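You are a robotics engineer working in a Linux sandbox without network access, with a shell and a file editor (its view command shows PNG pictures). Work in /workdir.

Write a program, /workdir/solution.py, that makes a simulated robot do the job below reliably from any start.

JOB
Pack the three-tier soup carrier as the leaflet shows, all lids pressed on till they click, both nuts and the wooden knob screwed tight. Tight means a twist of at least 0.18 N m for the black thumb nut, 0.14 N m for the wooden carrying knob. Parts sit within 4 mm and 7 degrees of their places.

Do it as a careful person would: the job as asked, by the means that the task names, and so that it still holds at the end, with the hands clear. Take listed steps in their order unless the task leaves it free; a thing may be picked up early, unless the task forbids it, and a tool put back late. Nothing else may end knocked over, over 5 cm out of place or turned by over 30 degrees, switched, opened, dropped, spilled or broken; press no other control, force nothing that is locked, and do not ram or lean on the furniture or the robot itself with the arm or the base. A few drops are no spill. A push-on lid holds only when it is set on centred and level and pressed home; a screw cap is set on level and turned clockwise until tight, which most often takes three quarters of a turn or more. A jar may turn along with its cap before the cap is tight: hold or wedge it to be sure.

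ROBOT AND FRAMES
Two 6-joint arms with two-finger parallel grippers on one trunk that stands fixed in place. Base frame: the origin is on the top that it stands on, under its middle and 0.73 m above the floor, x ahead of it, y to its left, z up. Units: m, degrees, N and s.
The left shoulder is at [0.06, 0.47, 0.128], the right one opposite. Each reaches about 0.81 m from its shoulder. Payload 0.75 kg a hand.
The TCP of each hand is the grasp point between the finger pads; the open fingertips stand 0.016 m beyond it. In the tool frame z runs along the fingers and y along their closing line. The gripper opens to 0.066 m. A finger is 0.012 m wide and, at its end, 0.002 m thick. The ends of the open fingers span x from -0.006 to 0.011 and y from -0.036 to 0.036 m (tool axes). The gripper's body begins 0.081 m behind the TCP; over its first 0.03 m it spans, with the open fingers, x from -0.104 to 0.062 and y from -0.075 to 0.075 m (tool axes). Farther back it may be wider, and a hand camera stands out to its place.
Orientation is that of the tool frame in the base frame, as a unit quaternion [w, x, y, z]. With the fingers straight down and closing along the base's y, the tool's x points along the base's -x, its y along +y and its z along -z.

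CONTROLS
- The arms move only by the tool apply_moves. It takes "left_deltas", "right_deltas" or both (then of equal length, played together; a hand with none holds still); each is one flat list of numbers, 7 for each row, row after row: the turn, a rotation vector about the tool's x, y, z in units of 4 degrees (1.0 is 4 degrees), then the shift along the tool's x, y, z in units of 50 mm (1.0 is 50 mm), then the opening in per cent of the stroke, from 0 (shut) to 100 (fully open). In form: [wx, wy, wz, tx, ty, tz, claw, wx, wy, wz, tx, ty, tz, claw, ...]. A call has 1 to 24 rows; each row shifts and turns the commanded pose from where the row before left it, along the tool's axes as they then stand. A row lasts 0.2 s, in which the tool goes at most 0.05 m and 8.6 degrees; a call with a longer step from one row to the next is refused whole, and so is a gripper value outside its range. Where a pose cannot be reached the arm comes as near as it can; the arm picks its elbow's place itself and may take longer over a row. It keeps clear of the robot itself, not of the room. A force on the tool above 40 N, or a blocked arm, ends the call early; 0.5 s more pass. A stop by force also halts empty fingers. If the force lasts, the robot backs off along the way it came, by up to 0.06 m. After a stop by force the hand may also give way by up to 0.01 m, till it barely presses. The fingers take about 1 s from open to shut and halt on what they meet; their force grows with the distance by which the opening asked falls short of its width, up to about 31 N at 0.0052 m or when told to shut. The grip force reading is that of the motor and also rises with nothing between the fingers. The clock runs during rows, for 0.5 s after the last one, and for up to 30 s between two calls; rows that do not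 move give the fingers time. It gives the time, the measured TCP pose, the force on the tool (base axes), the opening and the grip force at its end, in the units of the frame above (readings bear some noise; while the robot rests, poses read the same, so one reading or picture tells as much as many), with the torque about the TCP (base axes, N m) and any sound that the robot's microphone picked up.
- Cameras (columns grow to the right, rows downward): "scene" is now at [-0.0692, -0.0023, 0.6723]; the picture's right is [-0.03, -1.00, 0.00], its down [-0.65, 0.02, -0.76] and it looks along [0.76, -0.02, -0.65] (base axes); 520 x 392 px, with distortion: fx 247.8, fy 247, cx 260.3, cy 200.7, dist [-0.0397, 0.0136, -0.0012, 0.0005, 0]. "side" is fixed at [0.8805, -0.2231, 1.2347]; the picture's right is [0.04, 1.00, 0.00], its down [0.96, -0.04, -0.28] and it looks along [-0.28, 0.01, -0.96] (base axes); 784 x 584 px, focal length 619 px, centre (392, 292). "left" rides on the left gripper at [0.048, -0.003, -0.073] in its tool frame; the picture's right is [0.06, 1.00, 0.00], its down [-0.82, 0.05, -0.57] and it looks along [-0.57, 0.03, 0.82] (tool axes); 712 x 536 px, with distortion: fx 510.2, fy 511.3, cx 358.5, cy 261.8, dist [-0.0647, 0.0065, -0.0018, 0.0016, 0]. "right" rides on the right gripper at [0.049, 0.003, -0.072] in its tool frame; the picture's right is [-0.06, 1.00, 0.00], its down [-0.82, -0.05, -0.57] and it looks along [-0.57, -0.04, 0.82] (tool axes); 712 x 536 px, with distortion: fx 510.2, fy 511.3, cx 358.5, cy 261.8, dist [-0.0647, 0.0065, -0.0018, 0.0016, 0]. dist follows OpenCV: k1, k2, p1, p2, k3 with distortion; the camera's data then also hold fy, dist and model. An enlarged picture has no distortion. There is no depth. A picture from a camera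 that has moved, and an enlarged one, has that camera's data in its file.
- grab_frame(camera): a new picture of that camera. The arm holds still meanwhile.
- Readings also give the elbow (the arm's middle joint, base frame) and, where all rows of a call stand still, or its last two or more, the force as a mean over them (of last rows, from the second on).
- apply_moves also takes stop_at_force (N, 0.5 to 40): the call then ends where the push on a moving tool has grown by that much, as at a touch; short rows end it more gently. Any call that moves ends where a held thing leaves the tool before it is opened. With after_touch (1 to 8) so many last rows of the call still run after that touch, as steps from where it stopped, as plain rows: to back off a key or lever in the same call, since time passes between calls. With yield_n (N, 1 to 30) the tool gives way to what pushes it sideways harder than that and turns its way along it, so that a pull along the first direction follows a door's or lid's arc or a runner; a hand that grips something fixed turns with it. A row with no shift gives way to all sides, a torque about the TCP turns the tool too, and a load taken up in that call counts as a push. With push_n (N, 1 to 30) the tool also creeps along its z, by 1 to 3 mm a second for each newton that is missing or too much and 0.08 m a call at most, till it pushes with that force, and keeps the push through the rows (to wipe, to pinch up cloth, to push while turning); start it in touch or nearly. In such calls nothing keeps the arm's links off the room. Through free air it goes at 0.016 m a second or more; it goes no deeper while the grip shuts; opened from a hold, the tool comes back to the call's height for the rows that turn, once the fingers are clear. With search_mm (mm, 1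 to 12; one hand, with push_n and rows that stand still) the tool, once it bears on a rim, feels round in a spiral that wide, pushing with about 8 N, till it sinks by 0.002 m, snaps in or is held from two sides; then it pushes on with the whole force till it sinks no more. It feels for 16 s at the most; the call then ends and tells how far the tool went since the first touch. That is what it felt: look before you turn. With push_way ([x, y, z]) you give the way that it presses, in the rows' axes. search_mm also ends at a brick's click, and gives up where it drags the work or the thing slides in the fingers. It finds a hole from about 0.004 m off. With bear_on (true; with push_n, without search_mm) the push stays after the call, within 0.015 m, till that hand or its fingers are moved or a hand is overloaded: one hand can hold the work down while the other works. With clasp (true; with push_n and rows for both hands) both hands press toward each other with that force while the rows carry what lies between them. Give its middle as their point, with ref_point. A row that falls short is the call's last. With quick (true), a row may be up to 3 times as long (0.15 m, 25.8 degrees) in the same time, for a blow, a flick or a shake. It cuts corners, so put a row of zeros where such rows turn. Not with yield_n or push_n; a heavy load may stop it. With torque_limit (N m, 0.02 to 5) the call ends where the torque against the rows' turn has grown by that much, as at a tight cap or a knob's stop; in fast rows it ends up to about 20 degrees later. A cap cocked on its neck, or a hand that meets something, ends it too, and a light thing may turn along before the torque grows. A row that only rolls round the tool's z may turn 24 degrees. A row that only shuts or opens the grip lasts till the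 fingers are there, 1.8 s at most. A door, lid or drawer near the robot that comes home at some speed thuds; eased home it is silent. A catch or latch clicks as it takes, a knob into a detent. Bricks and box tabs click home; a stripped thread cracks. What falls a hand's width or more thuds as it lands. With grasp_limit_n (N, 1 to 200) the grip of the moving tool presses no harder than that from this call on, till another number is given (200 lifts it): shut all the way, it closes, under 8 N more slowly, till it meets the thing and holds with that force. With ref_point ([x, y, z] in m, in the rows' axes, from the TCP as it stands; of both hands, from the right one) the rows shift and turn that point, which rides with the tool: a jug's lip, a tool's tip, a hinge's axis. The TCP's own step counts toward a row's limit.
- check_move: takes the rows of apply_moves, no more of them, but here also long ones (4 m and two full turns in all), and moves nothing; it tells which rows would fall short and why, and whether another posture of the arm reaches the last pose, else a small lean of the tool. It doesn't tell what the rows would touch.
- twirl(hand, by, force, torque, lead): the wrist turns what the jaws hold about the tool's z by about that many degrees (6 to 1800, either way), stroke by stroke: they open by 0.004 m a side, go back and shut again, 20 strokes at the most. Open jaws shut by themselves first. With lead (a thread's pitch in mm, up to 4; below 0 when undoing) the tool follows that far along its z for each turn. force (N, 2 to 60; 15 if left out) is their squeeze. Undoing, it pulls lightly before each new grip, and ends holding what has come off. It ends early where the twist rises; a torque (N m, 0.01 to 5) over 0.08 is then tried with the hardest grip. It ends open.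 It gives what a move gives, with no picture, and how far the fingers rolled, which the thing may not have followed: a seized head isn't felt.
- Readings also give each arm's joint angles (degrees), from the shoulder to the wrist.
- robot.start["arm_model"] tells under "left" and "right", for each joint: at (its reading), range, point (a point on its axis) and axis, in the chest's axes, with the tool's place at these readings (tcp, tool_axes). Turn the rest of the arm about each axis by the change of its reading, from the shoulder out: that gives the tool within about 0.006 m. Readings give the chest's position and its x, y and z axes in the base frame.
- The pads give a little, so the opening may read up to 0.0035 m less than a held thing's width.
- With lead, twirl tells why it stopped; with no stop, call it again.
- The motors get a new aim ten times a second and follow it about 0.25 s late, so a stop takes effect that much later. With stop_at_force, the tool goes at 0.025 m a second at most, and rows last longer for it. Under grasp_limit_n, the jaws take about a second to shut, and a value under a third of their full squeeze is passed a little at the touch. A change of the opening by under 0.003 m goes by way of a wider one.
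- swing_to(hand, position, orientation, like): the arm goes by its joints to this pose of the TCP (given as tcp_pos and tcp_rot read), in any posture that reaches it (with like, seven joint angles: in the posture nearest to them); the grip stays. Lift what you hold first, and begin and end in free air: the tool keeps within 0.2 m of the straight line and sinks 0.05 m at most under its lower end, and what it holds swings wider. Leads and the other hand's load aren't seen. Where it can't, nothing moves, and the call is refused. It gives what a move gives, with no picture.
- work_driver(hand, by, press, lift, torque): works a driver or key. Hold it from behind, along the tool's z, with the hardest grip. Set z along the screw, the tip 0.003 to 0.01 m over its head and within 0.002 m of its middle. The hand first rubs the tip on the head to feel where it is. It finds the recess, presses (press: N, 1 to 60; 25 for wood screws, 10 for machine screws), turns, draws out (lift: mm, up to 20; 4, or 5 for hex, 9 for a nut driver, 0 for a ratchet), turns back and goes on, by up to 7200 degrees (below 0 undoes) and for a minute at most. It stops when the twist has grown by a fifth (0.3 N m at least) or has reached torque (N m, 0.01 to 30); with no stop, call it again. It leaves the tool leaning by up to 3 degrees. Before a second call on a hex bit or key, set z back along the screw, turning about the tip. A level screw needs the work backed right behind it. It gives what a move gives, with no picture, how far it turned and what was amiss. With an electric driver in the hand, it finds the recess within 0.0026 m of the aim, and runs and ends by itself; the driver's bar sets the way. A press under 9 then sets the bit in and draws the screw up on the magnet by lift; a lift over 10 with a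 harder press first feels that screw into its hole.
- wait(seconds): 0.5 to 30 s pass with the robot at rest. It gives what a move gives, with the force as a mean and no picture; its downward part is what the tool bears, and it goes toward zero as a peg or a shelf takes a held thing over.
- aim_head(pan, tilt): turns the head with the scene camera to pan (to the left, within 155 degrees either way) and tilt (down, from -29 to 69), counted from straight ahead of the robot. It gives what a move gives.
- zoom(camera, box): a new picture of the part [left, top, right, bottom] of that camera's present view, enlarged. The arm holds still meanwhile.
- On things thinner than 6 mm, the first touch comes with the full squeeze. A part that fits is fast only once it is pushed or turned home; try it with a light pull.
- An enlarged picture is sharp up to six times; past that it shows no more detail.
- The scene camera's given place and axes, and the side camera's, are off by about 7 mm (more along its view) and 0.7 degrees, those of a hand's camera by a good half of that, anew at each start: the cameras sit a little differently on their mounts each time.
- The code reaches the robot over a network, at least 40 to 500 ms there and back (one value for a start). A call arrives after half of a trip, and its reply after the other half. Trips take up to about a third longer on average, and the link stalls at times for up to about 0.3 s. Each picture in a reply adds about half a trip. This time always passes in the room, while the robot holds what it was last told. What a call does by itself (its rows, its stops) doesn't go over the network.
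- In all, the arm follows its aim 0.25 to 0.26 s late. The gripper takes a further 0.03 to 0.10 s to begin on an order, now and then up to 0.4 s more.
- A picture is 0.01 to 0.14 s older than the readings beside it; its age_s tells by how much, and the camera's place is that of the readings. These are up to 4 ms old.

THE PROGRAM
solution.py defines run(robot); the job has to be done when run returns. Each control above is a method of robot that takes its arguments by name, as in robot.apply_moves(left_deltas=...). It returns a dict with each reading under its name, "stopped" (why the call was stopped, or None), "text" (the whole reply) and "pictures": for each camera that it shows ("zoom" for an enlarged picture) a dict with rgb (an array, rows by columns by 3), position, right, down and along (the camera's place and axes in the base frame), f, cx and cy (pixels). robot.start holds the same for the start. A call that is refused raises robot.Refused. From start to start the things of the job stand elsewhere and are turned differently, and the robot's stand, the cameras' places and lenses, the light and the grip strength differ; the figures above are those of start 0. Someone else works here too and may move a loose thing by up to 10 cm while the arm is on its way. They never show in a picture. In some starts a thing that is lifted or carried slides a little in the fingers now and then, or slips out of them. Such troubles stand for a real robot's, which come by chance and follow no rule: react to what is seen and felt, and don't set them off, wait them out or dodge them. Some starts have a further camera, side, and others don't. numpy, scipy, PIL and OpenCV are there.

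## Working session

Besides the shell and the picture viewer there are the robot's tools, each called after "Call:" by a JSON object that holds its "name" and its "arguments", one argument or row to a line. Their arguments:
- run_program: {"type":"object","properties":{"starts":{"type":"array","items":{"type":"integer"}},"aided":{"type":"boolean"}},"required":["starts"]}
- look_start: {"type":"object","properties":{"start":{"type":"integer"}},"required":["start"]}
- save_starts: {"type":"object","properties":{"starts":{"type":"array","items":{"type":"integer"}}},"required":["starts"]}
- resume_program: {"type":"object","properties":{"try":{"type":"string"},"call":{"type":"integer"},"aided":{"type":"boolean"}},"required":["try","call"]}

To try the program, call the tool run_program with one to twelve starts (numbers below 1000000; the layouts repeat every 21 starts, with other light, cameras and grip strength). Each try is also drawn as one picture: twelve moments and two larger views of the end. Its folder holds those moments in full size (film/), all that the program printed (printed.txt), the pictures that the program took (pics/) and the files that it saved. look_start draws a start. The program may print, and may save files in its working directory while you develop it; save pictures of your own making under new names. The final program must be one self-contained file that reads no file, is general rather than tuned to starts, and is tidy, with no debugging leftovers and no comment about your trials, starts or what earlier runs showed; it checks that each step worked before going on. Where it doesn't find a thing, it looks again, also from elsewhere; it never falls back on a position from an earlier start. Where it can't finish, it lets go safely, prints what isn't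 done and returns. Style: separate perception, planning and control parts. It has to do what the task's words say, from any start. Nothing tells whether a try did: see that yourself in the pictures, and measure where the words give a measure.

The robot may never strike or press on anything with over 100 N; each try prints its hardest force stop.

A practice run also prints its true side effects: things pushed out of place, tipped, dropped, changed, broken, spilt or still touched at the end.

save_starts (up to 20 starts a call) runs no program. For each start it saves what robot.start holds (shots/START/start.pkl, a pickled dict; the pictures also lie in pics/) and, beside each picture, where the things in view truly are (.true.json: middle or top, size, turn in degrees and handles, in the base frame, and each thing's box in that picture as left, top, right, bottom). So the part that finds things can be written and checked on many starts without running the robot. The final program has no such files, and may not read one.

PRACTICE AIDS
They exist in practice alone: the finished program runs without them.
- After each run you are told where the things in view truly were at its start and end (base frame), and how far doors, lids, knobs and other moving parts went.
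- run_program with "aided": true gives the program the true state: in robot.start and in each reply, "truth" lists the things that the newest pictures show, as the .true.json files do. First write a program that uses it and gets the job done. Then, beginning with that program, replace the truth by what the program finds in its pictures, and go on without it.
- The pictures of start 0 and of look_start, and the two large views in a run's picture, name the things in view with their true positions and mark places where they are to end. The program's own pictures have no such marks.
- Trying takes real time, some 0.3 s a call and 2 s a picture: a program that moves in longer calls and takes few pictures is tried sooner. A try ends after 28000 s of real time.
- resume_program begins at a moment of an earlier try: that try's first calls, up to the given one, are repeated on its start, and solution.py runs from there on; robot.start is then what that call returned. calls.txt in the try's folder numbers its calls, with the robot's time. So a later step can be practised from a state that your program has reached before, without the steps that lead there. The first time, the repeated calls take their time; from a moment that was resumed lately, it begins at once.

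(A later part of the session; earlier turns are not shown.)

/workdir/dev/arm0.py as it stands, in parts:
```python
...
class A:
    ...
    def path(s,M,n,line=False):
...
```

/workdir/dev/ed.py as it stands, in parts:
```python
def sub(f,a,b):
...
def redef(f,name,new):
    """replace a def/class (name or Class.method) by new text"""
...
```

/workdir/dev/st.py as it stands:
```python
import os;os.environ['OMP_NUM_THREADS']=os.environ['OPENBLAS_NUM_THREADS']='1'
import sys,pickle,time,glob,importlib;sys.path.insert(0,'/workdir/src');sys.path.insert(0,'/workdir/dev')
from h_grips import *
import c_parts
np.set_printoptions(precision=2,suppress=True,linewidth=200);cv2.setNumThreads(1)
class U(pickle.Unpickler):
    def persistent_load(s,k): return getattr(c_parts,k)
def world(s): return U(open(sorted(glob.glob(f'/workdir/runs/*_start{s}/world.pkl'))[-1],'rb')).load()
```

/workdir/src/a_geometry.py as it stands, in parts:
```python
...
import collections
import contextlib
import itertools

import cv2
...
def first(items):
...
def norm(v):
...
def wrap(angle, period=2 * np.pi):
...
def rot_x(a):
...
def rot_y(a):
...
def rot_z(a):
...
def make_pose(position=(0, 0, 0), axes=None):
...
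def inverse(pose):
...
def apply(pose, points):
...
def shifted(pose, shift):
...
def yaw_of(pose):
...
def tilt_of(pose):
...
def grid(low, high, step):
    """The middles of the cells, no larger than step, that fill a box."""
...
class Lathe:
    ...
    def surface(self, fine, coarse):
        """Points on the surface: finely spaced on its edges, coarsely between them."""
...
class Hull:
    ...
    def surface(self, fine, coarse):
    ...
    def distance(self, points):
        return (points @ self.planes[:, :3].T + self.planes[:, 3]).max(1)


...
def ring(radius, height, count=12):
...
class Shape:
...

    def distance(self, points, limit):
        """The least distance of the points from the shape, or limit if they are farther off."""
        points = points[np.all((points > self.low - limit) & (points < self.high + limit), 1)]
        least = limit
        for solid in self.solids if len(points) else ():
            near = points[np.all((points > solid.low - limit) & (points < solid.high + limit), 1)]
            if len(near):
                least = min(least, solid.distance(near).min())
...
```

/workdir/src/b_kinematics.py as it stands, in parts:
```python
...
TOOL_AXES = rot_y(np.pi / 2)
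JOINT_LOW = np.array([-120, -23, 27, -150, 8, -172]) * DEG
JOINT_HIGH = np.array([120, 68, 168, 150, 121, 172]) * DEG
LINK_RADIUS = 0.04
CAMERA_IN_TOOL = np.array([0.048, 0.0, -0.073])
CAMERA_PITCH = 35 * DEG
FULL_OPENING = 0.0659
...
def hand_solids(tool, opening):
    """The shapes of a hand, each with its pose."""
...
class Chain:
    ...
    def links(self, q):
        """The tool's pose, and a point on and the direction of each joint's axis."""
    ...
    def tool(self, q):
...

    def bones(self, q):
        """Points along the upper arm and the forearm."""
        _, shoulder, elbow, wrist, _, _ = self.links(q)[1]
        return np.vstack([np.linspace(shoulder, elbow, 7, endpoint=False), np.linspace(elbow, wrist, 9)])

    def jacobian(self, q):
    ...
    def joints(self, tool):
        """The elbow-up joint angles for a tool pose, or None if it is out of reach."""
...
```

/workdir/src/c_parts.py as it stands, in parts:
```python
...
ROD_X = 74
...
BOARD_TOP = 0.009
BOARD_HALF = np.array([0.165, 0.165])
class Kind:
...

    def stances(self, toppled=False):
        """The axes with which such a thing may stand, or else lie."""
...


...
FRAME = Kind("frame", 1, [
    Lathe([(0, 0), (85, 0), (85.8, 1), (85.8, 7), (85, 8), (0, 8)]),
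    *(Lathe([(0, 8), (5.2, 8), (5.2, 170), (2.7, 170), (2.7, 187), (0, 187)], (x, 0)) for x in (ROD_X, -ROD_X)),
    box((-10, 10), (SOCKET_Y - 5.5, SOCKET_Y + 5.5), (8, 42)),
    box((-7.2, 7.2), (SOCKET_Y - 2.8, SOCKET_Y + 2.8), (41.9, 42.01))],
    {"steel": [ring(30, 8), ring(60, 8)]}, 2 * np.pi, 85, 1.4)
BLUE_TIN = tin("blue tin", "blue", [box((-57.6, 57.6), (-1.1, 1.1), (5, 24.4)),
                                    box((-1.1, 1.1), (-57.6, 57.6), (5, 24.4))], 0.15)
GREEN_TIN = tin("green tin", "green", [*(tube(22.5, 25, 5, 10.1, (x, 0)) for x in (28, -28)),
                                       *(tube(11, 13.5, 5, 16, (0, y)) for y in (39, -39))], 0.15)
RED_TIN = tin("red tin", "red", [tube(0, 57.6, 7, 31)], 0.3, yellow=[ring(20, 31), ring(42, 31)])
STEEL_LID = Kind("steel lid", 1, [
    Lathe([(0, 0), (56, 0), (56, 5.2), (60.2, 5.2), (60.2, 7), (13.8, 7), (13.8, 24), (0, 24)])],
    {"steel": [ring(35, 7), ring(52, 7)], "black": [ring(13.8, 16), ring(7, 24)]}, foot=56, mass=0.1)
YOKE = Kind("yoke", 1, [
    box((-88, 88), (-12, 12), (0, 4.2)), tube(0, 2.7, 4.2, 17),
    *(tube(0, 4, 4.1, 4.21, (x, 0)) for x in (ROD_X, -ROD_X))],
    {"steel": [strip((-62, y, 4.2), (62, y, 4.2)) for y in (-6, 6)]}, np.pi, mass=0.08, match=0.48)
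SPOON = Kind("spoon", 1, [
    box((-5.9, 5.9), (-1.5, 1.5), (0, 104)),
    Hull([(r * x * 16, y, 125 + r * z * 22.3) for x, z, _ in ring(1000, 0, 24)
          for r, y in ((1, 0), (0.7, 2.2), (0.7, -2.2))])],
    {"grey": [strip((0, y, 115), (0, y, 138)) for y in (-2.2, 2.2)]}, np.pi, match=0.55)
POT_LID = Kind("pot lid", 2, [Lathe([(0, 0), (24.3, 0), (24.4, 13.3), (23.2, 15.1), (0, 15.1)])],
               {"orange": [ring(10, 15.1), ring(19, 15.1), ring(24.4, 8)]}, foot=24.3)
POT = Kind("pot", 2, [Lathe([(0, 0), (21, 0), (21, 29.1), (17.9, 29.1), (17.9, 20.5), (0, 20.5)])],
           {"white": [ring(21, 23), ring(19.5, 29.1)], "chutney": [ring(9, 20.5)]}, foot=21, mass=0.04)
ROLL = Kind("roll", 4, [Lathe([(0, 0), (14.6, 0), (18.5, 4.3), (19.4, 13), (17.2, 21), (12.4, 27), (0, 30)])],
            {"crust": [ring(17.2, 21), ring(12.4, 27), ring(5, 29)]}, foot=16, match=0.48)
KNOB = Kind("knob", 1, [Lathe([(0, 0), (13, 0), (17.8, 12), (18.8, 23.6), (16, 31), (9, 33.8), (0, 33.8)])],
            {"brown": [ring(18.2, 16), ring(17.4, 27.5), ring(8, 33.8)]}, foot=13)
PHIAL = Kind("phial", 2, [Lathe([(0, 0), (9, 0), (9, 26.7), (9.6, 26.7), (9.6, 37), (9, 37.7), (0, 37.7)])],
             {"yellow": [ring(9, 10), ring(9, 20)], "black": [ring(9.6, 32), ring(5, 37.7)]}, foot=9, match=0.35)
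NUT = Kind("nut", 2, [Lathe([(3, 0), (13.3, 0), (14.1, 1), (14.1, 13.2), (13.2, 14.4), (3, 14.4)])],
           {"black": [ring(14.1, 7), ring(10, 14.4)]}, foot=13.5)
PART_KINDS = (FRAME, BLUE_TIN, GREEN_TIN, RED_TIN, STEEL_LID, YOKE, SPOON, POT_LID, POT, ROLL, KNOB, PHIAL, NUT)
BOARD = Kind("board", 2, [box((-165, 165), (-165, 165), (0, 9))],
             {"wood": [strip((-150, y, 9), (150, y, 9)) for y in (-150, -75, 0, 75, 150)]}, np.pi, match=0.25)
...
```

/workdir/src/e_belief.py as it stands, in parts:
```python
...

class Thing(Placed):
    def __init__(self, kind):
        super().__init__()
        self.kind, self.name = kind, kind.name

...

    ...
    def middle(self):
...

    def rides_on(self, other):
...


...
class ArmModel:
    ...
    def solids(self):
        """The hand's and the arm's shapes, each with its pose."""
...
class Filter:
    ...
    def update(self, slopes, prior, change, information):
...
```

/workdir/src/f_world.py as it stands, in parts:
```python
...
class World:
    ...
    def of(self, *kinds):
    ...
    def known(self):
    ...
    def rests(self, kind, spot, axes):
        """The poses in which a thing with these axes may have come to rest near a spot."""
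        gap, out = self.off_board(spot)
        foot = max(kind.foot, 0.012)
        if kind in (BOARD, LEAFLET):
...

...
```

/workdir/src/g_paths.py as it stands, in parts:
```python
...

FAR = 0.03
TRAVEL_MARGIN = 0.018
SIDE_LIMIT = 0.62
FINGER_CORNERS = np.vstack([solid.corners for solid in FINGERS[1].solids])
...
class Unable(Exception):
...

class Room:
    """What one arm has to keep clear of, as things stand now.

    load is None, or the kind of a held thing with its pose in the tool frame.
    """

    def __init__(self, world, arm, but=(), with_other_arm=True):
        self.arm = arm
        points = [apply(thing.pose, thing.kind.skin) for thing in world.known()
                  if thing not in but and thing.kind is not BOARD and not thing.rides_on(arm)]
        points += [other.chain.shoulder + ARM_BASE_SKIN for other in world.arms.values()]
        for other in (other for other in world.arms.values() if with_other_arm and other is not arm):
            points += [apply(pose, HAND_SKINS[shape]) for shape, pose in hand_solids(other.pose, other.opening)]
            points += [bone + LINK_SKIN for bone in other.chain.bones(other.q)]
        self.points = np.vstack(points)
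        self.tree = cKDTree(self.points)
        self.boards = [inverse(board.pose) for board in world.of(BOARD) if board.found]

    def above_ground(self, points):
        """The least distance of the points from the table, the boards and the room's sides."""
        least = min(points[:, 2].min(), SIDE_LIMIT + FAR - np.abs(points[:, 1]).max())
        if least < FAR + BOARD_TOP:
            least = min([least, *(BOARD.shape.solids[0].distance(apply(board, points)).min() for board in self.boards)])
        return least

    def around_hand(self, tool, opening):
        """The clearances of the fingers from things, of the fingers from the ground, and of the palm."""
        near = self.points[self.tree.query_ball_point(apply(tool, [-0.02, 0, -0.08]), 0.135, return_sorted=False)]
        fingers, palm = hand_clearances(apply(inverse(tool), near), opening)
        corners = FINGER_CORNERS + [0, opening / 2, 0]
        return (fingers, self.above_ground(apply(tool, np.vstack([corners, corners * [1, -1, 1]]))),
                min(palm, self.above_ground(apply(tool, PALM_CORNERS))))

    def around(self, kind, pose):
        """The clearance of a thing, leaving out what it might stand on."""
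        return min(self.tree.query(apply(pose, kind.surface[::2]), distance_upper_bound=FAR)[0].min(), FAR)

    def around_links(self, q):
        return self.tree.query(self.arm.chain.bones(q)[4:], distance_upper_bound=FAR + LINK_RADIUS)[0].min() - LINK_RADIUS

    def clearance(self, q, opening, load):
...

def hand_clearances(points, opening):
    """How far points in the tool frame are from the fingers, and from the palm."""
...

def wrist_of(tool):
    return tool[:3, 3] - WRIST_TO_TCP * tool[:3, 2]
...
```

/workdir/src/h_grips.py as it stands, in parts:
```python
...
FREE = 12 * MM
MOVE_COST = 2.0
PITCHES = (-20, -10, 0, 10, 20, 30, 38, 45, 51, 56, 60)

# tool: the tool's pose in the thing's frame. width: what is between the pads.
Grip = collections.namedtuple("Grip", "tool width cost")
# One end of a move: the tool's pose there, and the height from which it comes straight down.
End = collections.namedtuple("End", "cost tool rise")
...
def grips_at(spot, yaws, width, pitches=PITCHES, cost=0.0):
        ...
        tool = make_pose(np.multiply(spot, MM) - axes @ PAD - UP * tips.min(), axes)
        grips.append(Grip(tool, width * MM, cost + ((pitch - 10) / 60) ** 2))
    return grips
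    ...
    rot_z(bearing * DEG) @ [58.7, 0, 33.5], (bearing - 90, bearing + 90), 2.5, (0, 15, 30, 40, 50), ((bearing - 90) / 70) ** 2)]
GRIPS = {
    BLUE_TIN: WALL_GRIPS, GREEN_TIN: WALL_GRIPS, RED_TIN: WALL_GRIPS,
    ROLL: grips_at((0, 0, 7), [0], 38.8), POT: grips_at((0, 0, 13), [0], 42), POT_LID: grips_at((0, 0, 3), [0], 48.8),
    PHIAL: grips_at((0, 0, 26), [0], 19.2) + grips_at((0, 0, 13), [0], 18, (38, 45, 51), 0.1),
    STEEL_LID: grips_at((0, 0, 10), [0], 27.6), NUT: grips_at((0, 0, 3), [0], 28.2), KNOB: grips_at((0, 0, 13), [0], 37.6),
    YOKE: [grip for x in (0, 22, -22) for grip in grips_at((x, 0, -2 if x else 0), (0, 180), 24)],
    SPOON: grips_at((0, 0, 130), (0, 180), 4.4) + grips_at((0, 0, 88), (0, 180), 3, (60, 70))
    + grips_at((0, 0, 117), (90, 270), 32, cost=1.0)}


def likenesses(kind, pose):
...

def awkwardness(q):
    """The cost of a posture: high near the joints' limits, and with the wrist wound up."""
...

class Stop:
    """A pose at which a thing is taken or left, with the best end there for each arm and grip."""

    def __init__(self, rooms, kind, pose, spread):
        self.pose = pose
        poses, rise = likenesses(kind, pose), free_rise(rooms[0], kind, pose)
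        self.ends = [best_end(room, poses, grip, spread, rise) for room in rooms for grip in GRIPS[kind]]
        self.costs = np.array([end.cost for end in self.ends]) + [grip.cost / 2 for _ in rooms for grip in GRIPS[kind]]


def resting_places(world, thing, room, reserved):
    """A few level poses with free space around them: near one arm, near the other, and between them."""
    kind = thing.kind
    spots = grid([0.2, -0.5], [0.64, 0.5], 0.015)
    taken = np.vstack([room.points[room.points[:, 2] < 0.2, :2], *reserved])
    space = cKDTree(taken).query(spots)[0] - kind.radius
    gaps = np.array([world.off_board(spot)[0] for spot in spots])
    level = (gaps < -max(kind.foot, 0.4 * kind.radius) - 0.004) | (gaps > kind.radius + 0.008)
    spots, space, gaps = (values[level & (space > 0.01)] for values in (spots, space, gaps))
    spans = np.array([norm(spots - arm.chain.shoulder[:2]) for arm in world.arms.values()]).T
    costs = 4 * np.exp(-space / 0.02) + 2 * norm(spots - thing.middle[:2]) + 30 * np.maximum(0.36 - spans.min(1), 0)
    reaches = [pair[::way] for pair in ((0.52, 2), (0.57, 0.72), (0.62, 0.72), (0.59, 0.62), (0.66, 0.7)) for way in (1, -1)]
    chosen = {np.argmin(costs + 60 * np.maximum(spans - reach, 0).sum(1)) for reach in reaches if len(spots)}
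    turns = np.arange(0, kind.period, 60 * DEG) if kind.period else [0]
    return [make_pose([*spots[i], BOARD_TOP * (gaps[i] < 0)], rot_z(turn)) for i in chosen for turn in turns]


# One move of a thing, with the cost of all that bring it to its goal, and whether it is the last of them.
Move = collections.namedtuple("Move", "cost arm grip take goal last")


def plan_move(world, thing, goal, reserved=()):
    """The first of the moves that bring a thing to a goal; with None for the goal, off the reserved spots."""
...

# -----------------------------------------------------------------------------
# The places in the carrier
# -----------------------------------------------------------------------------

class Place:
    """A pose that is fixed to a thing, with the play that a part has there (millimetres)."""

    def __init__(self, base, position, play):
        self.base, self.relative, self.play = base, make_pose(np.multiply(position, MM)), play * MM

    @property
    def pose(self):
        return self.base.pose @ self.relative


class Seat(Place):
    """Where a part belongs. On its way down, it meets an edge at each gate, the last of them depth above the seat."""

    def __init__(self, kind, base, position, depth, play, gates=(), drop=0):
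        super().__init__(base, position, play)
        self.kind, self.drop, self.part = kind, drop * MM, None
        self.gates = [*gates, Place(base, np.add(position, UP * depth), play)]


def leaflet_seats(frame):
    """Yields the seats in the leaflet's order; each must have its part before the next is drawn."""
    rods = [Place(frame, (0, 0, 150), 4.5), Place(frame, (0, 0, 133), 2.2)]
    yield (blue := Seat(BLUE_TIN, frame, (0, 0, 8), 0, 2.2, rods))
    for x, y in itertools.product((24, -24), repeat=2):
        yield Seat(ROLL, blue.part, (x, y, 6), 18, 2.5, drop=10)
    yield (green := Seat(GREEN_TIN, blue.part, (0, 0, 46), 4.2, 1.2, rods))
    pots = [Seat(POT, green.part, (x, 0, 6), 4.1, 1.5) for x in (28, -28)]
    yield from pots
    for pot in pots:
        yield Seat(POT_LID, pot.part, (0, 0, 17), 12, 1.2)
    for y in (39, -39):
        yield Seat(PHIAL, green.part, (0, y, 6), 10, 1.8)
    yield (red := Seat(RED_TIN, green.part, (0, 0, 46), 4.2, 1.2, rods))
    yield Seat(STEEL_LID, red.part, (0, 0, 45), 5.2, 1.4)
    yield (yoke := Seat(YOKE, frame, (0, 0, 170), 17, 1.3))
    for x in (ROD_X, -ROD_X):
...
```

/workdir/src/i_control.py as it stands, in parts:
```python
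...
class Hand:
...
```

```bash
cd /workdir && python - <<'E'
import sys;sys.path.insert(0,'/workdir/dev')
from ed import *
redef('f','World.off_board','''
    def off_board(self, spots):
        """How far spots lie outside the nearer board; below 0 is inside."""
        overs = [np.abs((spots - board.pose[:2, 3]) @ board.pose[:2, :2]) - BOARD_HALF for board in self.of(BOARD) if board.found]
        gaps = [norm(np.maximum(over, 0)) + np.minimum(over.max(-1), 0) for over in overs]
        return np.min([np.ones(spots.shape[:-1]), *gaps], 0)
''')
sub('f','''        gap, out = self.off_board(spot)
''','''        gap = self.off_board(spot[:2])
        out = np.r_[self.off_board(spot[:2] + 1e-6 * np.eye(2)) - gap, 0] / 1e-6
''')
sub('h','np.array([world.off_board(spot)[0] for spot in spots])','world.off_board(spots)')
sub('c','''    def stances(self''','''    def __deepcopy__(self, memo):
        return self

    def stances(self''')
sub('h','ROLL: grips_at((0, 0, 7), [0], 38.8), POT','ROLL: grips_at((0, 0, 7), [0], 38.8, (-15, 15, *PITCHES)),\n    POT')
redef('h','Stop','''
class Stop:
    """A pose at which a thing is taken or left, with the best end there for each arm and grip."""

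    def __init__(self, rooms, kind, pose, spread=SPREAD_TO_TAKE):
        self.pose = pose
        poses, rise = likenesses(kind, pose), free_rise(rooms[0], kind, pose)
        self.ends = [best_end(room, poses, grip, spread, rise) for room in rooms for grip in GRIPS[kind]]
        self.costs = np.array([end.cost for end in self.ends]) + [grip.cost / 2 for _ in rooms for grip in GRIPS[kind]]

    def to(self, other):
        """The cost of one move from here to another stop."""
        return np.min(self.costs + other.costs) + MOVE_COST

    def by_a_rest_to(self, other):
        """About what it costs at the least to get to another stop with a change of grip on the way."""
        return self.costs.min() + other.costs.min() + 2.5 * MOVE_COST


def rooms_without(world, thing):
    return [Room(world, arm, [thing], with_other_arm=False) for arm in world.arms.values()]


def last_stop(rooms, seat):
    """The stop at which a part is let go at its seat, no higher above it than need be."""
    best = (np.inf, None)
    for drop in seat.drops:
        if best[0] > 2 + DROP_COST * drop:
            stop = Stop(rooms, seat.kind, shifted(seat.pose, drop * UP), SPREAD_TO_LEAVE)
            best = min((stop.costs.min() + DROP_COST * drop, stop), best, key=first)
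    return best[1]
''')
sub('h','MOVE_COST = 2.0\n','MOVE_COST, DROP_COST = 2.0, 0.2 / MM\n')
redef('h','plan_move','''
def plan_move(world, thing, finish, reserved=()):
    """The first of the moves that bring a thing to its last stop; with reserved spots, one to a rest off them."""
    rooms = rooms_without(world, thing)
    start = Stop(rooms, thing.kind, thing.pose)
    left = {} if reserved else {finish: 0.0}
    if reserved or thing.kind is not SPOON and start.to(finish) > start.by_a_rest_to(finish):
        rests = [Stop(rooms, thing.kind, pose) for pose in resting_places(world, thing, rooms[0], reserved)]
        left.update({rest: min(rest.to(finish), 100 if reserved else np.inf, *(rest.to(other) + other.to(finish) for other in rests))
                     for rest in rests})
    cost, stop = min(((start.to(stop) + left[stop], stop) for stop in left), key=first, default=(np.inf, None))
    if cost == np.inf:
        raise Unable(f"no hand can {'take' if start.costs.min() == np.inf else 'place'} the {thing.name}")
    way = np.argmin(start.costs + stop.costs)
    room, grip = list(itertools.product(rooms, GRIPS[thing.kind]))[way]
    return Move(cost, thing, room.arm, grip, start.ends[way], stop.pose, stop is finish)


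def plan_end(world, arm, thing, poses, grip, spread):
    """The best end at one of the poses, as things stand now."""
    room = Room(world, arm, [thing])
    end = best_end(room, poses, grip, spread, free_rise(room, thing.kind, poses[0]))
    if end is NO_END:
        raise Unable(f"there is no room or reach for the hand at the {thing.name}")
    return end


def viewpoints(world, arm, middle, radius, tool):
    """Yields clear tool poses, turned about as the given one, from which the hand's camera shows a ball."""
    room = Room(world, arm)
    sight = rot_y(-23 * DEG) @ UP
    pitch = np.arcsin(-tool[2, 0])
    for stretch, most in itertools.product((1, 1.3, 1.7, 2.2), np.array([15, 30, 45]) * DEG):
        axes = tool[:3, :3] @ rot_y(max(pitch - most, 0))
        pose = make_pose(middle - axes @ (CAMERA_IN_TOOL + sight * stretch * (0.12 + radius)), axes)
        q = arm.joints(pose)
        if awkwardness(q) < 2.5 and room.clearance(q, FULL_OPENING, None) > TRAVEL_MARGIN:
            yield pose
''')
sub('h','"cost arm grip take goal last"','"cost thing arm grip take goal last"')
sub('h','def awkwardness(q):','''def nearest_likeness(kind, pose, near):
    turn = yaw_of(inverse(pose) @ near)
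    return pose @ make_pose(axes=rot_z(turn - wrap(turn, kind.period) if kind.period else turn))


def awkwardness(q):''')
sub('h','gates=(), drop=0):','gates=(), drops=(0,)):');sub('h','self.kind, self.drop, self.part = kind, drop * MM, None','self.kind, self.drops, self.part = kind, np.multiply(drops, MM), None')
sub('h','drop=10)','drops=(9, 14, 20, 28))');sub('h','drop=8)','drops=(4, 12, 20))')
open('/workdir/src/h_grips.py','a').write('''

# -----------------------------------------------------------------------------
# Where the frame is to stand while it is packed
# -----------------------------------------------------------------------------

SMALL_KINDS = (POT_LID, POT, ROLL, KNOB, PHIAL, NUT)
ROD_GRIPS = [grips_at((x, 0, 143), np.arange(-75, 76, 15) + 180 * (x > 0), 10.4, (35, 45, 55)) for x in (ROD_X, -ROD_X)]


def stations(world):
    """Yields poses for the frame between the boards, as near one arm or the other as the larger things allow."""
    larger = np.vstack([apply(thing.pose, thing.kind.skin) for thing in world.known()
                        if thing.kind not in (FRAME, BOARD, *SMALL_KINDS)])
    spots = grid([0.3, -0.2], [0.62, 0.2], 0.003)
    spots = spots[np.minimum(cKDTree(larger[:, :2]).query(spots)[0] - 0.006, world.off_board(spots)) > FRAME.radius + 0.006]
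    spans = [norm(spots - arm.chain.shoulder[:2]) for arm in world.arms.values()]
    for span in sorted(spans, key=min) if len(spots) else ():
        if span.min() < np.min(spans) + 0.045:
            for turn in (0, 35, -35):
                yield make_pose([*spots[span.argmin()], 0], rot_z(yaw_of(world.of(FRAME)[0].pose) + turn * DEG))


def rehearse(world, station, starts):
    """Packs the carrier in thought, with the frame at a station; returns the cost and a last stop for each kind."""
    world = copy.deepcopy(world)
    frame = world.of(FRAME)[0]
    for thing in world.of(*PART_KINDS):
        thing.relative, thing.parent = station if thing is frame else None, None
    cost, finishes = 0.0, {}
    for seat in leaflet_seats(frame):
        seat.part = next(thing for thing in world.of(seat.kind) if not thing.found)
        finishes[seat.kind] = finish = last_stop(rooms_without(world, None), seat)
        start = starts.get(world.things.index(seat.part), finish)
        moving = min(start.to(finish), np.inf if seat.kind is SPOON else start.by_a_rest_to(finish))
        cost += min(moving + finish.costs.min() + DROP_COST * (finish.pose - seat.pose)[2, 3], 100)
        seat.part.relative = seat.pose
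    return cost, finishes


def plan_station(world):
    """The station from which packing is easiest, and a last stop there for each kind."""
    starts = {number: Stop(rooms_without(world, thing), thing.kind, thing.pose)
              for number, thing in enumerate(world.things) if thing.found and thing.kind in GRIPS}
    options = [(*rehearse(world, station, starts), station) for station in stations(world)]
    if not options:
        raise Unable("there is no room for the frame")
    _, finishes, station = min(options, key=first)
    return station, finishes


def sweep(frame, station):
    """The spots that the frame passes over on its way to the station."""
    disc = np.vstack([ring(radius, 0, 48) for radius in np.linspace(20, FRAME.radius / MM, 4)])
    return np.vstack([middle + disc for middle in np.linspace(frame.pose[:3, 3], station[:3, 3], 8)])[:, :2]


def plan_carry(world, frame, station):
    """For each arm, a grip on a rod that serves from where the frame is to the station."""
    def best(room, grips):
        return min(((sum(best_end(room, [pose], grip, 0.02, 0.045).cost for pose in (frame.pose, station)) + grip.cost, grip)
                    for grip in grips), key=first)

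    rooms = rooms_without(world, frame)
    pairs = [[best(*choice) for choice in zip(rooms, ROD_GRIPS[::way])] for way in (1, -1)]
    cost, pair = min(((sum(map(first, pair)), pair) for pair in pairs), key=first)
    if cost == np.inf:
        raise Unable("the hands cannot take the frame")
    return {room.arm: grip for room, (_, grip) in zip(rooms, pair)}
''')
sub('a','import contextlib\n','import contextlib\nimport copy\n')
E
cat > dev/stn2.py <<'E'
from st import *
import h_grips
o=rehearse
def reh(W,s,st):
    c,f=o(W,s,st);print('  ',s[:2,3].round(3).tolist(),round(yaw_of(s)/DEG),round(c,1),end=';');return c,f
h_grips.rehearse=reh
for s in map(int,sys.argv[1:]):
    W=world(s);t=time.time();S,f=plan_station(W);G=plan_carry(W,W.of(FRAME)[0],S);print('\n',s,round(time.time()-t))
E
(python dev/stn2.py 0 10 > /tmp/a.txt 2>&1 &  python -m cProfile -s tottime dev/stn2.py 9 | head -32 | cut -c1-220; wait; cat /tmp/a.txt)
```

```text
   [0.424, -0.034] 90 224.4;   [0.424, -0.034] 125 222.3;   [0.424, -0.034] 55 492.9;   [0.424, 0.031] 90 229.8;   [0.424, 0.031] 125 407.0;   [0.424, 0.031] 55 327.1;
 9 62
         19629493 function calls (19608896 primitive calls) in 63.361 seconds

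   Ordered by: internal time

   ncalls  tottime  percall  cumtime  percall filename:lineno(function)
  1169057    9.321    0.000    9.321    0.000 {method 'reduce' of 'numpy.ufunc' objects}
    37264    8.445    0.000   32.607    0.001 g_paths.py:46(around_hand)
    74528    7.513    0.000   18.513    0.000 a_geometry.py:312(distance)
   109563    2.437    0.000    6.081    0.000 b_kinematics.py:54(links)
   119948    2.392    0.000    5.676    0.000 b_kinematics.py:93(joints)
    37264    2.181    0.000    8.515    0.000 g_paths.py:58(around_links)
    72299    2.103    0.000    6.276    0.000 b_kinematics.py:80(weight_torques)
   179014    1.931    0.000    5.424    0.000 a_geometry.py:240(distance)
   250064    1.907    0.000    2.056    0.000 a_geometry.py:89(apply)
  1325964    1.675    0.000    1.675    0.000 {built-in method numpy.array}
   119948    1.254    0.000    1.254    0.000 {Rodrigues}
    74836    1.196    0.000    2.168    0.000 function_base.py:26(linspace)
    37953    1.162    0.000    1.505    0.000 _index_tricks_impl.py:344(__getitem__)
   401321    1.079    0.000    1.593    0.000 a_geometry.py:53(rot_y)
   119948    0.960    0.000   17.123    0.000 e_belief.py:99(joints)
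   313675    0.940    0.000    1.861    0.000 a_geometry.py:32(norm)
   428963    0.918    0.000    1.238    0.000 _twodim_base_impl.py:176(eye)
   157748    0.857    0.000    1.583    0.000 a_geometry.py:85(inverse)
   428963    0.730    0.000    1.968    0.000 a_geometry.py:77(make_pose)
      268    0.696    0.003    1.074    0.004 g_paths.py:27(__init__)
   185253    0.621    0.000    0.930    0.000 a_geometry.py:58(rot_z)
   119272    0.605    0.000    0.791    0.000 h_grips.py:58(awkwardness)
   219126    0.569    0.000    0.880    0.000 a_geometry.py:48(rot_x)
   313675    0.557    0.000    0.557    0.000 {built-in method numpy._core._multiarray_umath.c_einsum}
   119948    0.547    0.000    2.437    0.000 a_geometry.py:97(changed)
   [0.397, -0.088] 89 202.5;   [0.397, -0.088] 124 108.9;   [0.397, -0.088] 54 211.2;
 0 33
   [0.415, -0.082] -5 388.3;   [0.415, -0.082] 30 387.0;   [0.415, -0.082] -40 294.2;Traceback (most recent call last):
  File "/workdir/dev/stn2.py", line 8, in <module>
    W=world(s);t=time.time();S,f=plan_station(W);G=plan_carry(W,W.of(FRAME)[0],S);print('\n',s,round(time.time()-t))
                                                   ~~~~~~~~~~^^^^^^^^^^^^^^^^^^^^
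  File "/workdir/src/h_grips.py", line 311, in plan_carry
    raise Unable("the hands cannot take the frame")
g_paths.Unable: the hands cannot take the frame
```

```bash
cd /workdir && cat > dev/stn3.py <<'E'
from st import *
def desc(S,k): return '/'.join('-' if r.min()>99 else '%.1f@%.0f'%(r.min(),np.arcsin(-GRIPS[k][r.argmin()].tool[2,0])/DEG) for r in S.costs.reshape(2,-1))
if __name__=='__main__':
  for s in map(int,sys.argv[1:]):
    W=world(s);print(s)
    for t in W.known():
        if t.kind in GRIPS:
            R=rooms_without(W,t);S=Stop(R,t.kind,t.pose)
            if S.costs.min()>2: print('  ',t.name,t.pose[:3,3].round(3).tolist(),round(tilt_of(t.pose)/DEG),[round(norm(t.pose[:2,3]-a.chain.shoulder[:2]),3) for a in W.arms.values()],'rise',round(free_rise(R[0],t.kind,t.pose),3),desc(S,t.kind))
E
python dev/stn3.py 0 1 2 3 >/tmp/a.txt & python dev/stn3.py 5 8 9 10; wait; cat /tmp/a.txt
```

```text
5
   pot [0.618, -0.012, -0.0] 0 [np.float64(0.738), np.float64(0.722)] rise 0.02 -/2.2@51
8
   phial [0.703, 0.24, 0.009] 91 [np.float64(0.683), np.float64(0.958)] rise 0.02 -/-
   nut [0.657, -0.002, 0.0] 0 [np.float64(0.761), np.float64(0.759)] rise 0.02 4.9@56/-
9
   roll [0.682, -0.039, -0.0] 0 [np.float64(0.804), np.float64(0.757)] rise 0.02 -/3.5@60
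   phial [0.689, 0.029, 0.0] 0 [np.float64(0.768), np.float64(0.803)] rise 0.02 -/-
10
   pot lid [0.675, -0.01, -0.0] 0 [np.float64(0.78), np.float64(0.768)] rise 0.02 -/-
   nut [0.667, 0.068, 0.007] 27 [np.float64(0.728), np.float64(0.811)] rise 0.02 -/-
0
   knob [0.688, -0.044, -0.0] 0 [np.float64(0.812), np.float64(0.759)] rise 0.02 -/4.4@56
1
   nut [0.647, 0.016, 0.0] 0 [np.float64(0.742), np.float64(0.762)] rise 0.02 2.6@56/-
2
3
   pot [0.671, -0.023, -0.0] 0 [np.float64(0.785), np.float64(0.757)] rise 0.02 -/5.1@56
   nut [0.654, 0.047, 0.0] 0 [np.float64(0.729), np.float64(0.787)] rise 0.02 2.0@51/-
   nut [0.694, -0.182, 0.01] 37 [np.float64(0.909), np.float64(0.696)] rise 0.02 -/-
```

```bash
cd /workdir && python - <<'E'
import sys;sys.path.insert(0,'/workdir/dev')
from ed import *
sub('b','-23, 27,','-23, 21,')
redef('b','Chain.bones','''
    def bones(self, q):
        """Points along the upper arm and the forearm."""
        return BONE_SHARES @ self.links(q)[1][1:4]
''')
sub('b','LINK_RADIUS = 0.04\n','LINK_RADIUS = 0.04\nBONE_SHARES = np.vstack([np.linspace([1, 0, 0], [0, 1, 0], 7, endpoint=False), np.linspace([0, 1, 0], [0, 0, 1], 9)])\n')
sub('a','return (points @ self.planes[:, :3].T + self.planes[:, 3]).max(1)','return (self.planes[:, :3] @ points.T + self.planes[:, 3:]).max(0)')
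redef('a','Shape.distance','''
    def distance(self, points, limit):
        """The least distance of the points from the shape, or limit if they are farther off."""
        over = np.abs(points.T - self.middle[:, None]) - (self.high - self.middle)[:, None]
        points = points[np.maximum(np.maximum(over[0], over[1]), over[2]) < limit]
        return min([limit, *(solid.distance(points).min() for solid in self.solids if len(points))])
''')
redef('g','Room','''
class Room:
    """What one arm has to keep clear of: the things as they stand now, and any further points."""

    def __init__(self, world, arm, but=None, with_other_arm=True, further=()):
        self.arm = arm
        points = [apply(thing.pose, thing.kind.skin) for thing in world.known()
                  if thing is not but and thing.kind is not BOARD and not thing.rides_on(arm)]
        points += [*further, *(other.chain.shoulder + ARM_BASE_SKIN for other in world.arms.values())]
        for other in (other for other in world.arms.values() if with_other_arm and other is not arm):
            points += [apply(pose, HAND_SKINS[shape]) for shape, pose in hand_solids(other.pose, other.opening)]
            points += [bone + LINK_SKIN for bone in other.chain.bones(other.q)]
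        self.points = np.vstack(points)
        self.columns = np.array(self.points.T, np.float32, order="C")
        self.tree = cKDTree(self.points, balanced_tree=False)
        self.boards = [inverse(board.pose) for board in world.of(BOARD) if board.found]

    def above_ground(self, points):
        """The distance of each point from the table, the boards and the wall."""
        gaps = np.minimum(points[:, 2], WALL_Y - points[:, 1])
        for board in self.boards if gaps.min() < FAR + BOARD_TOP else ():
            gaps = np.minimum(gaps, BOARD.shape.solids[0].distance(apply(board, points)))
        return gaps

    def around_hand(self, tool, opening):
        """The clearances of the fingers from things, of the fingers from the ground, and of the palm."""
        back = inverse(tool).astype(np.float32)
        x, y, z = back[:3, :3] @ self.columns + back[:3, 3:]
        near = np.flatnonzero((np.abs(x + 0.025) < 0.107) & (np.abs(y) < 0.095) & (np.abs(z + 0.08) < 0.116))
        x, y, z = x[near], np.abs(y[near]), z[near]
        corners = FINGER_CORNERS + [0, opening / 2, 0]
        ground = self.above_ground(apply(tool, np.vstack([corners, corners * [1, -1, 1], PALM_CORNERS])))
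        return (FINGERS[1].distance(np.array([x, y - opening / 2, z]).T, FAR), ground[:2 * len(corners)].min(),
                min(PALM.distance(np.array([x, y, z]).T, FAR), ground[2 * len(corners):].min()))

    def around_links(self, q):
        return self.tree.query(self.arm.chain.bones(q)[4:], distance_upper_bound=FAR + LINK_RADIUS)[0].min() - LINK_RADIUS

    def clearance(self, q, opening, load):
        """The clearance of the whole arm; load is None, or the kind of a held thing with its pose in the tool frame."""
        tool = self.arm.tool(q)
        least = min(*self.around_hand(tool, opening), self.around_links(q))
        if load:
            points = apply(tool @ load[1], load[0].surface[::2])
            least = min(least, self.tree.query(points, distance_upper_bound=FAR)[0].min(), self.above_ground(points).min())
        return least
''')
s=open('src/g_paths.py').read();a=s.index('def hand_clearances');b=s.index('def wrist_of');open('src/g_paths.py','w').write(s[:a]+s[b:])
sub('g','FAR = 0.03\n','FAR = 0.02\n');sub('g','SIDE_LIMIT = 0.62','WALL_Y = 0.625')
sub('h','PITCHES = (-20, -10, 0, 10, 20, 30, 38, 45, 51, 56, 60)','PITCHES = (-20, -10, 0, 10, 20, 30, 38, 45, 50, 54, 57, 60)')
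sub('h','''# tool: the tool's pose in the thing's frame. width: what is between the pads.
Grip = collections.namedtuple("Grip", "tool width cost")''','''# tool: the tool's pose in the thing's frame. width: what is between the pads.
# slouch: the tilt with which the thing is let fall flat, where the hand would else meet the table.
Grip = collections.namedtuple("Grip", "tool width cost slouch")''')
sub('h','cost + ((pitch - 10) / 60) ** 2))','cost + ((pitch - 10) / 60) ** 2, (pitch - 50) * DEG * (60 < pitch < 90)))')
s=open('src/h_grips.py').read();a=s.index('GRIPS = {');b=s.index('    YOKE: [grip')
open('src/h_grips.py','w').write(s[:a]+'''GRIPS = {
    BLUE_TIN: WALL_GRIPS, GREEN_TIN: WALL_GRIPS, RED_TIN: WALL_GRIPS,
    ROLL: grips_at((0, 0, 7), [0], 38.8, (-15, 15, *PITCHES, 70, 80)),
    POT: grips_at((0, 0, 13), [0], 42, (*PITCHES, 65, 72)),
    POT_LID: grips_at((0, 0, 3), [0], 48.8, (*PITCHES, 67, 74, 81)),
    PHIAL: grips_at((0, 0, 26), [0], 19.2) + grips_at((0, 0, 13), [0], 18, (38, 45, 52, 58, 90, 110, 125, 135), 0.1),
    STEEL_LID: grips_at((0, 0, 10), [0], 27.6),
    NUT: grips_at((0, 0, 3), [0], 28.2, (*PITCHES, 67, 74, 81, 88)),
    KNOB: grips_at((0, 0, 13), [0], 37.6, (*PITCHES, 65)),
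'''+s[b:])
redef('h','likenesses','''
def likenesses(kind, pose, slouch=0.0):
    """The poses in which a thing looks as it does in this one, each tipped by slouch."""
    if kind.period:
        turns = np.arange(0, 2 * np.pi - 0.01, kind.period)
    else:
        turns = np.arange(0, 360, 15) * DEG + np.arctan2(pose[2, 1], pose[2, 0]) * (tilt_of(pose) > 10 * DEG)
    lift = UP * kind.foot * np.sin(slouch)
    return [pose @ make_pose(lift, rot_z(turn) @ rot_y(slouch)) for turn in turns]
''')
sub('h','''    def __init__(self, rooms, kind, pose, spread=SPREAD_TO_TAKE):''','''    def __init__(self, rooms, kind, pose, spread=SPREAD_TO_TAKE, rest=False):''')
sub('h','''self.ends = [best_end(room, poses, grip, spread, rise) for room in rooms for grip in GRIPS[kind]]''','''self.ends = [best_end(room, likenesses(kind, pose, grip.slouch) if rest and grip.slouch else poses, grip, spread, rise)
                     for room in rooms for grip in GRIPS[kind]]''')
sub('h','''def rooms_without(world, thing):
    return [Room(world, arm, [thing], with_other_arm=False) for''','''def rooms_without(world, thing, further=()):
    return [Room(world, arm, thing, False, further) for''')
sub('h','room = Room(world, arm, [thing])','room = Room(world, arm, thing)')
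sub('h','''    turns = np.arange(0, kind.period, 60 * DEG) if kind.period else [0]
    return [make_pose([*spots[i], BOARD_TOP * (gaps[i] < 0)], rot_z(turn)) for i in chosen for turn in turns]''','''    stances = [rot_z(turn) for turn in np.arange(0, kind.period or 1, 60 * DEG)]
    if kind is PHIAL and tilt_of(thing.pose) > 45 * DEG:
        stances += [rot_z(turn * DEG) @ rot_x(np.pi / 2) for turn in (-35, 35)]
    return [make_pose([*spots[i], BOARD_TOP * (gaps[i] < 0) - (kind.surface @ axes[2]).min()], axes) for i in chosen for axes in stances]''')
sub('h','def resting_places(world, thing, room, reserved):','def resting_places(world, thing, room):')
sub('h','''    taken = np.vstack([room.points[room.points[:, 2] < 0.2, :2], *reserved])
    space = cKDTree(taken).query''','''    space = cKDTree(room.points[room.points[:, 2] < 0.2, :2]).query''')
sub('h','''with reserved spots, one to a rest off them."""
    rooms = rooms_without(world, thing)
    start = Stop(rooms, thing.kind, thing.pose)''','''with reserved points, one to a rest clear of them."""
    start = first_stop(world, thing)
    rooms = rooms_without(world, thing, reserved)''')
sub('h','[Stop(rooms, thing.kind, pose) for pose in resting_places(world, thing, rooms[0], reserved)]','[Stop(rooms, thing.kind, pose, rest=True) for pose in resting_places(world, thing, rooms[0])]')
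sub('h','def last_stop(rooms, seat):','''def first_stop(world, thing):
    return Stop(rooms_without(world, thing), thing.kind, thing.pose)


def last_stop(rooms, seat):''')
redef('h','stations','''
def stations(world):
    """Poses for the frame between the boards, as near an arm as the larger things allow, the most promising first."""
    larger = np.vstack([apply(thing.pose, thing.kind.skin) for thing in world.known()
                        if thing.kind not in (FRAME, BOARD, *SMALL_KINDS)])
    spots = grid([0.3, -0.2], [0.62, 0.2], 0.003)
    spots = spots[np.minimum(cKDTree(larger[:, :2]).query(spots)[0] - 0.004, world.off_board(spots)) > FRAME.radius + 0.005]
    options = []
    for arm, turn in itertools.product(world.arms.values() if len(spots) else (), np.array([0, 30, -30, 55, -55]) * DEG):
        spot = spots[norm(spots - arm.chain.shoulder[:2]).argmin()]
        way, yaw = spot - arm.chain.shoulder[:2], yaw_of(world.of(FRAME)[0].pose) + turn
        askew = abs(np.cos(yaw - np.arctan2(way[1], way[0])))
        options.append((norm(way) - 0.03 * way[1] + 0.02 * abs(turn) + 0.03 * askew, make_pose([*spot, 0], rot_z(yaw))))
    return [pose for _, pose in sorted(options, key=first)]


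def loose(world, kind):
    """The things of a kind that are not in the carrier, the nearest to an arm first."""
    things = [thing for thing in world.of(kind) if thing.found and not thing.seated]
    return sorted(things, key=lambda thing: min(norm(thing.middle - arm.chain.shoulder) for arm in world.arms.values()))
''')
redef('h','rehearse','''
class Rehearsal:
    """Packs the carrier in thought, with the frame at a station.

    early: the things that are easier to take before the frame is moved. late: those best taken right after that.
    reserved: points of the packed carrier and of the frame's way.
    """

    def __init__(self, world, station):
        self.station, self.troubles, self.finishes, self.early, self.late = station, [], {}, [], []
        disc = np.vstack([ring(radius, 8, 60) for radius in np.linspace(20, FRAME.radius / MM, 4)])
        self.way = np.vstack([middle + disc for middle in np.linspace(world.of(FRAME)[0].pose[:3, 3], station[:3, 3], 8)])
        moved = copy.deepcopy(world)
        moved.of(FRAME)[0].relative = station
        packed = copy.deepcopy(moved)
        for seat in leaflet_seats(packed.of(FRAME)[0]):
            seat.part = part = [*loose(packed, seat.kind), *(thing for thing in packed.of(seat.kind) if not thing.found)][0]
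            self.finishes[seat.kind] = finish = last_stop(rooms_without(packed, part), seat)
            self.troubles.append(finish.costs.min() + DROP_COST * (finish.pose[2, 3] - seat.pose[2, 3] - seat.drops[0]))
            if part.found:
                start = first_stop(packed, part)
                self.troubles.append(start.to(finish) - MOVE_COST if seat.kind is SPOON else start.costs.min())
                number = packed.things.index(part)
                for moment, things in ((moved, self.late), (world, self.early)):
                    if seat.kind in SMALL_KINDS and self.troubles[-1] > 2.5:
                        cost = first_stop(moment, moment.things[number]).costs.min() + 0.7
                        things += [world.things[number]] * bool(cost < self.troubles[-1])
                        self.troubles[-1] = min(cost, self.troubles[-1])
            part.relative, part.parent, part.seated = seat.pose, None, True
        self.reserved = [self.way, *(apply(thing.pose, thing.kind.skin) for thing in packed.of(FRAME, GREEN_TIN, RED_TIN))]
        self.cost = norm(np.minimum(self.troubles, 50))

    def in_the_way(self, thing):
        return cKDTree(self.way[:, :2]).query(apply(thing.pose, thing.kind.surface)[:, :2])[0].min() < 0.007
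''')
redef('h','plan_station','''
def plan_station(world):
    """The rehearsal at the first station from which packing is easy, or else at the best."""
    rehearsals = []
    for station in stations(world):
        rehearsals.append(Rehearsal(world, station))
        best = min(rehearsals, key=lambda rehearsal: rehearsal.cost)
        if max(best.troubles) < 3 + 0.7 * len(rehearsals):
            break
    if not rehearsals:
        raise Unable("there is no room for the frame")
    return best
''')
s=open('src/h_grips.py').read();a=s.index('def sweep(frame');b=s.index('def plan_carry');open('src/h_grips.py','w').write(s[:a]+s[b:])
sub('e','''class Thing(Placed):
''','''class Thing(Placed):
    seated = False

''')
E
cat > dev/stn2.py <<'E'
from st import *
o=Rehearsal.__init__
N=[n+e for n in 'blue r r r r green pot pot lid lid ph ph red steel yoke nut nut spoon knob'.split() for e in('>','<')]
def reh(R,W,s):
    o(R,W,s)
    try: plan_carry(W,W.of(FRAME)[0],s);c=''
    except Unable: c='NOCARRY'
    print('  ',s[:2,3].round(3).tolist(),round(yaw_of(s)/DEG),round(R.cost,1),c,' '.join(f'{n}{t:.1f}' for n,t in zip(N,R.troubles) if t>2.5),'early',[t.name for t in R.early],'late',[t.name for t in R.late])
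Rehearsal.__init__=reh
if __name__=='__main__':
  for s in map(int,sys.argv[1:]):
    W=world(s);t=time.time();R=plan_station(W);print(s,round(time.time()-t),'s; in way',[t.name for t in W.of(*SMALL_KINDS) if R.in_the_way(t)])
E
(python dev/stn2.py 0 1 2 10 > /tmp/a.txt 2>&1 &  python dev/stn2.py 3 5 8 9 ; wait; cat /tmp/a.txt)
```

```text
   [0.4, -0.085] 120 6.5  pot<2.8 early [] late ['phial']
3 5 s; in way ['roll', 'phial']
   [0.379, -0.031] 143 7.0  r>2.9 r>2.8 early [] late ['roll', 'phial']
5 6 s; in way ['roll', 'phial']
   [0.394, -0.091] 120 50.5  ph<inf nut<4.6 early [] late ['pot']
   [0.394, -0.091] 145 50.5  ph<inf nut<4.6 early [] late ['pot']
   [0.394, -0.091] 90 71.1  ph<inf nut<4.6 spoon<inf early [] late ['pot']
   [0.394, -0.091] 60 71.2  pot>3.6 lid>3.5 ph<inf nut<4.3 spoon<inf early [] late ['pot']
   [0.394, -0.091] 35 71.1  ph<inf nut<4.3 spoon<inf early [] late ['pot']
   [0.4, -0.025] 35 87.1  r>3.3 r>4.4 r>2.9 pot>inf lid>4.0 ph<inf nut<3.5 spoon<inf early [] late []
   [0.4, -0.025] 60 71.5  r>3.3 r>6.9 r>2.7 pot>2.8 ph<inf nut<3.5 spoon<inf early [] late []
   [0.4, -0.025] 90 50.9  r>3.2 r>4.5 r>2.8 ph>2.6 ph<inf nut<3.5 spoon<2.6 early [] late []
   [0.4, -0.025] 120 50.7  r>4.3 r>3.0 r>2.8 ph<inf nut<3.5 early [] late []
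   [0.4, -0.025] 145 51.0  r>5.8 r>2.7 r>3.7 ph<inf nut<3.5 early [] late []
8 63 s; in way ['pot']
   [0.421, -0.034] 120 10.1  r>3.8 r>5.1 r<3.0 pot>3.0 ph<2.7 early [] late ['roll']
   [0.421, -0.034] 145 10.1  r>4.7 r>4.3 r<3.0 ph<2.7 early [] late ['roll']
   [0.421, -0.034] 90 10.9  r>3.0 r>5.2 r>3.8 r<3.0 pot>3.1 ph<2.7 spoon<3.6 early [] late ['roll']
9 22 s; in way ['roll']
   [0.394, -0.091] 119 6.7  knob<2.9 early [] late ['roll']
0 5 s; in way ['roll']
   [0.397, -0.094] 117 6.0   early [] late []
1 5 s; in way []
   [0.379, -0.04] 140 6.4 NOCARRY r>3.2 r>2.7 early [] late []
2 5 s; in way []
   [0.412, -0.085] -35 71.0 NOCARRY lid<inf nut<inf spoon<4.6 early ['roll'] late ['roll', 'phial']
   [0.412, -0.085] -5 86.9 NOCARRY r>4.1 lid<inf nut<inf spoon<inf early [] late ['phial']
   [0.412, -0.085] -60 71.0 NOCARRY r>3.2 lid<inf nut<inf early ['roll'] late ['roll', 'phial']
   [0.412, -0.085] 25 71.2 NOCARRY r>3.4 lid<5.3 nut<inf spoon<inf early [] late ['pot lid', 'phial']
   [0.412, -0.085] 50 71.3 NOCARRY pot>3.9 lid>3.9 lid<5.3 nut<inf spoon<inf early [] late ['pot lid', 'phial']
   [0.403, -0.019] 25 71.3 NOCARRY r>3.2 r>2.8 pot>3.3 lid>2.5 lid<4.6 nut<inf spoon<inf early [] late ['roll']
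   [0.403, -0.019] -5 71.3 NOCARRY r>4.2 pot>2.8 lid<4.6 nut<inf spoon<inf early [] late ['roll']
   [0.403, -0.019] 50 71.3 NOCARRY r>4.0 r>2.7 pot>2.8 lid>2.5 lid<4.6 nut<inf spoon<inf early [] late ['roll']
   [0.403, -0.019] -35 50.8 NOCARRY r>2.6 r>4.1 lid<4.6 nut<inf early ['roll'] late ['roll']
   [0.403, -0.019] -60 50.7 NOCARRY r>2.8 r>3.2 lid<4.6 nut<inf early [] late ['roll']
10 72 s; in way ['roll', 'phial']
```

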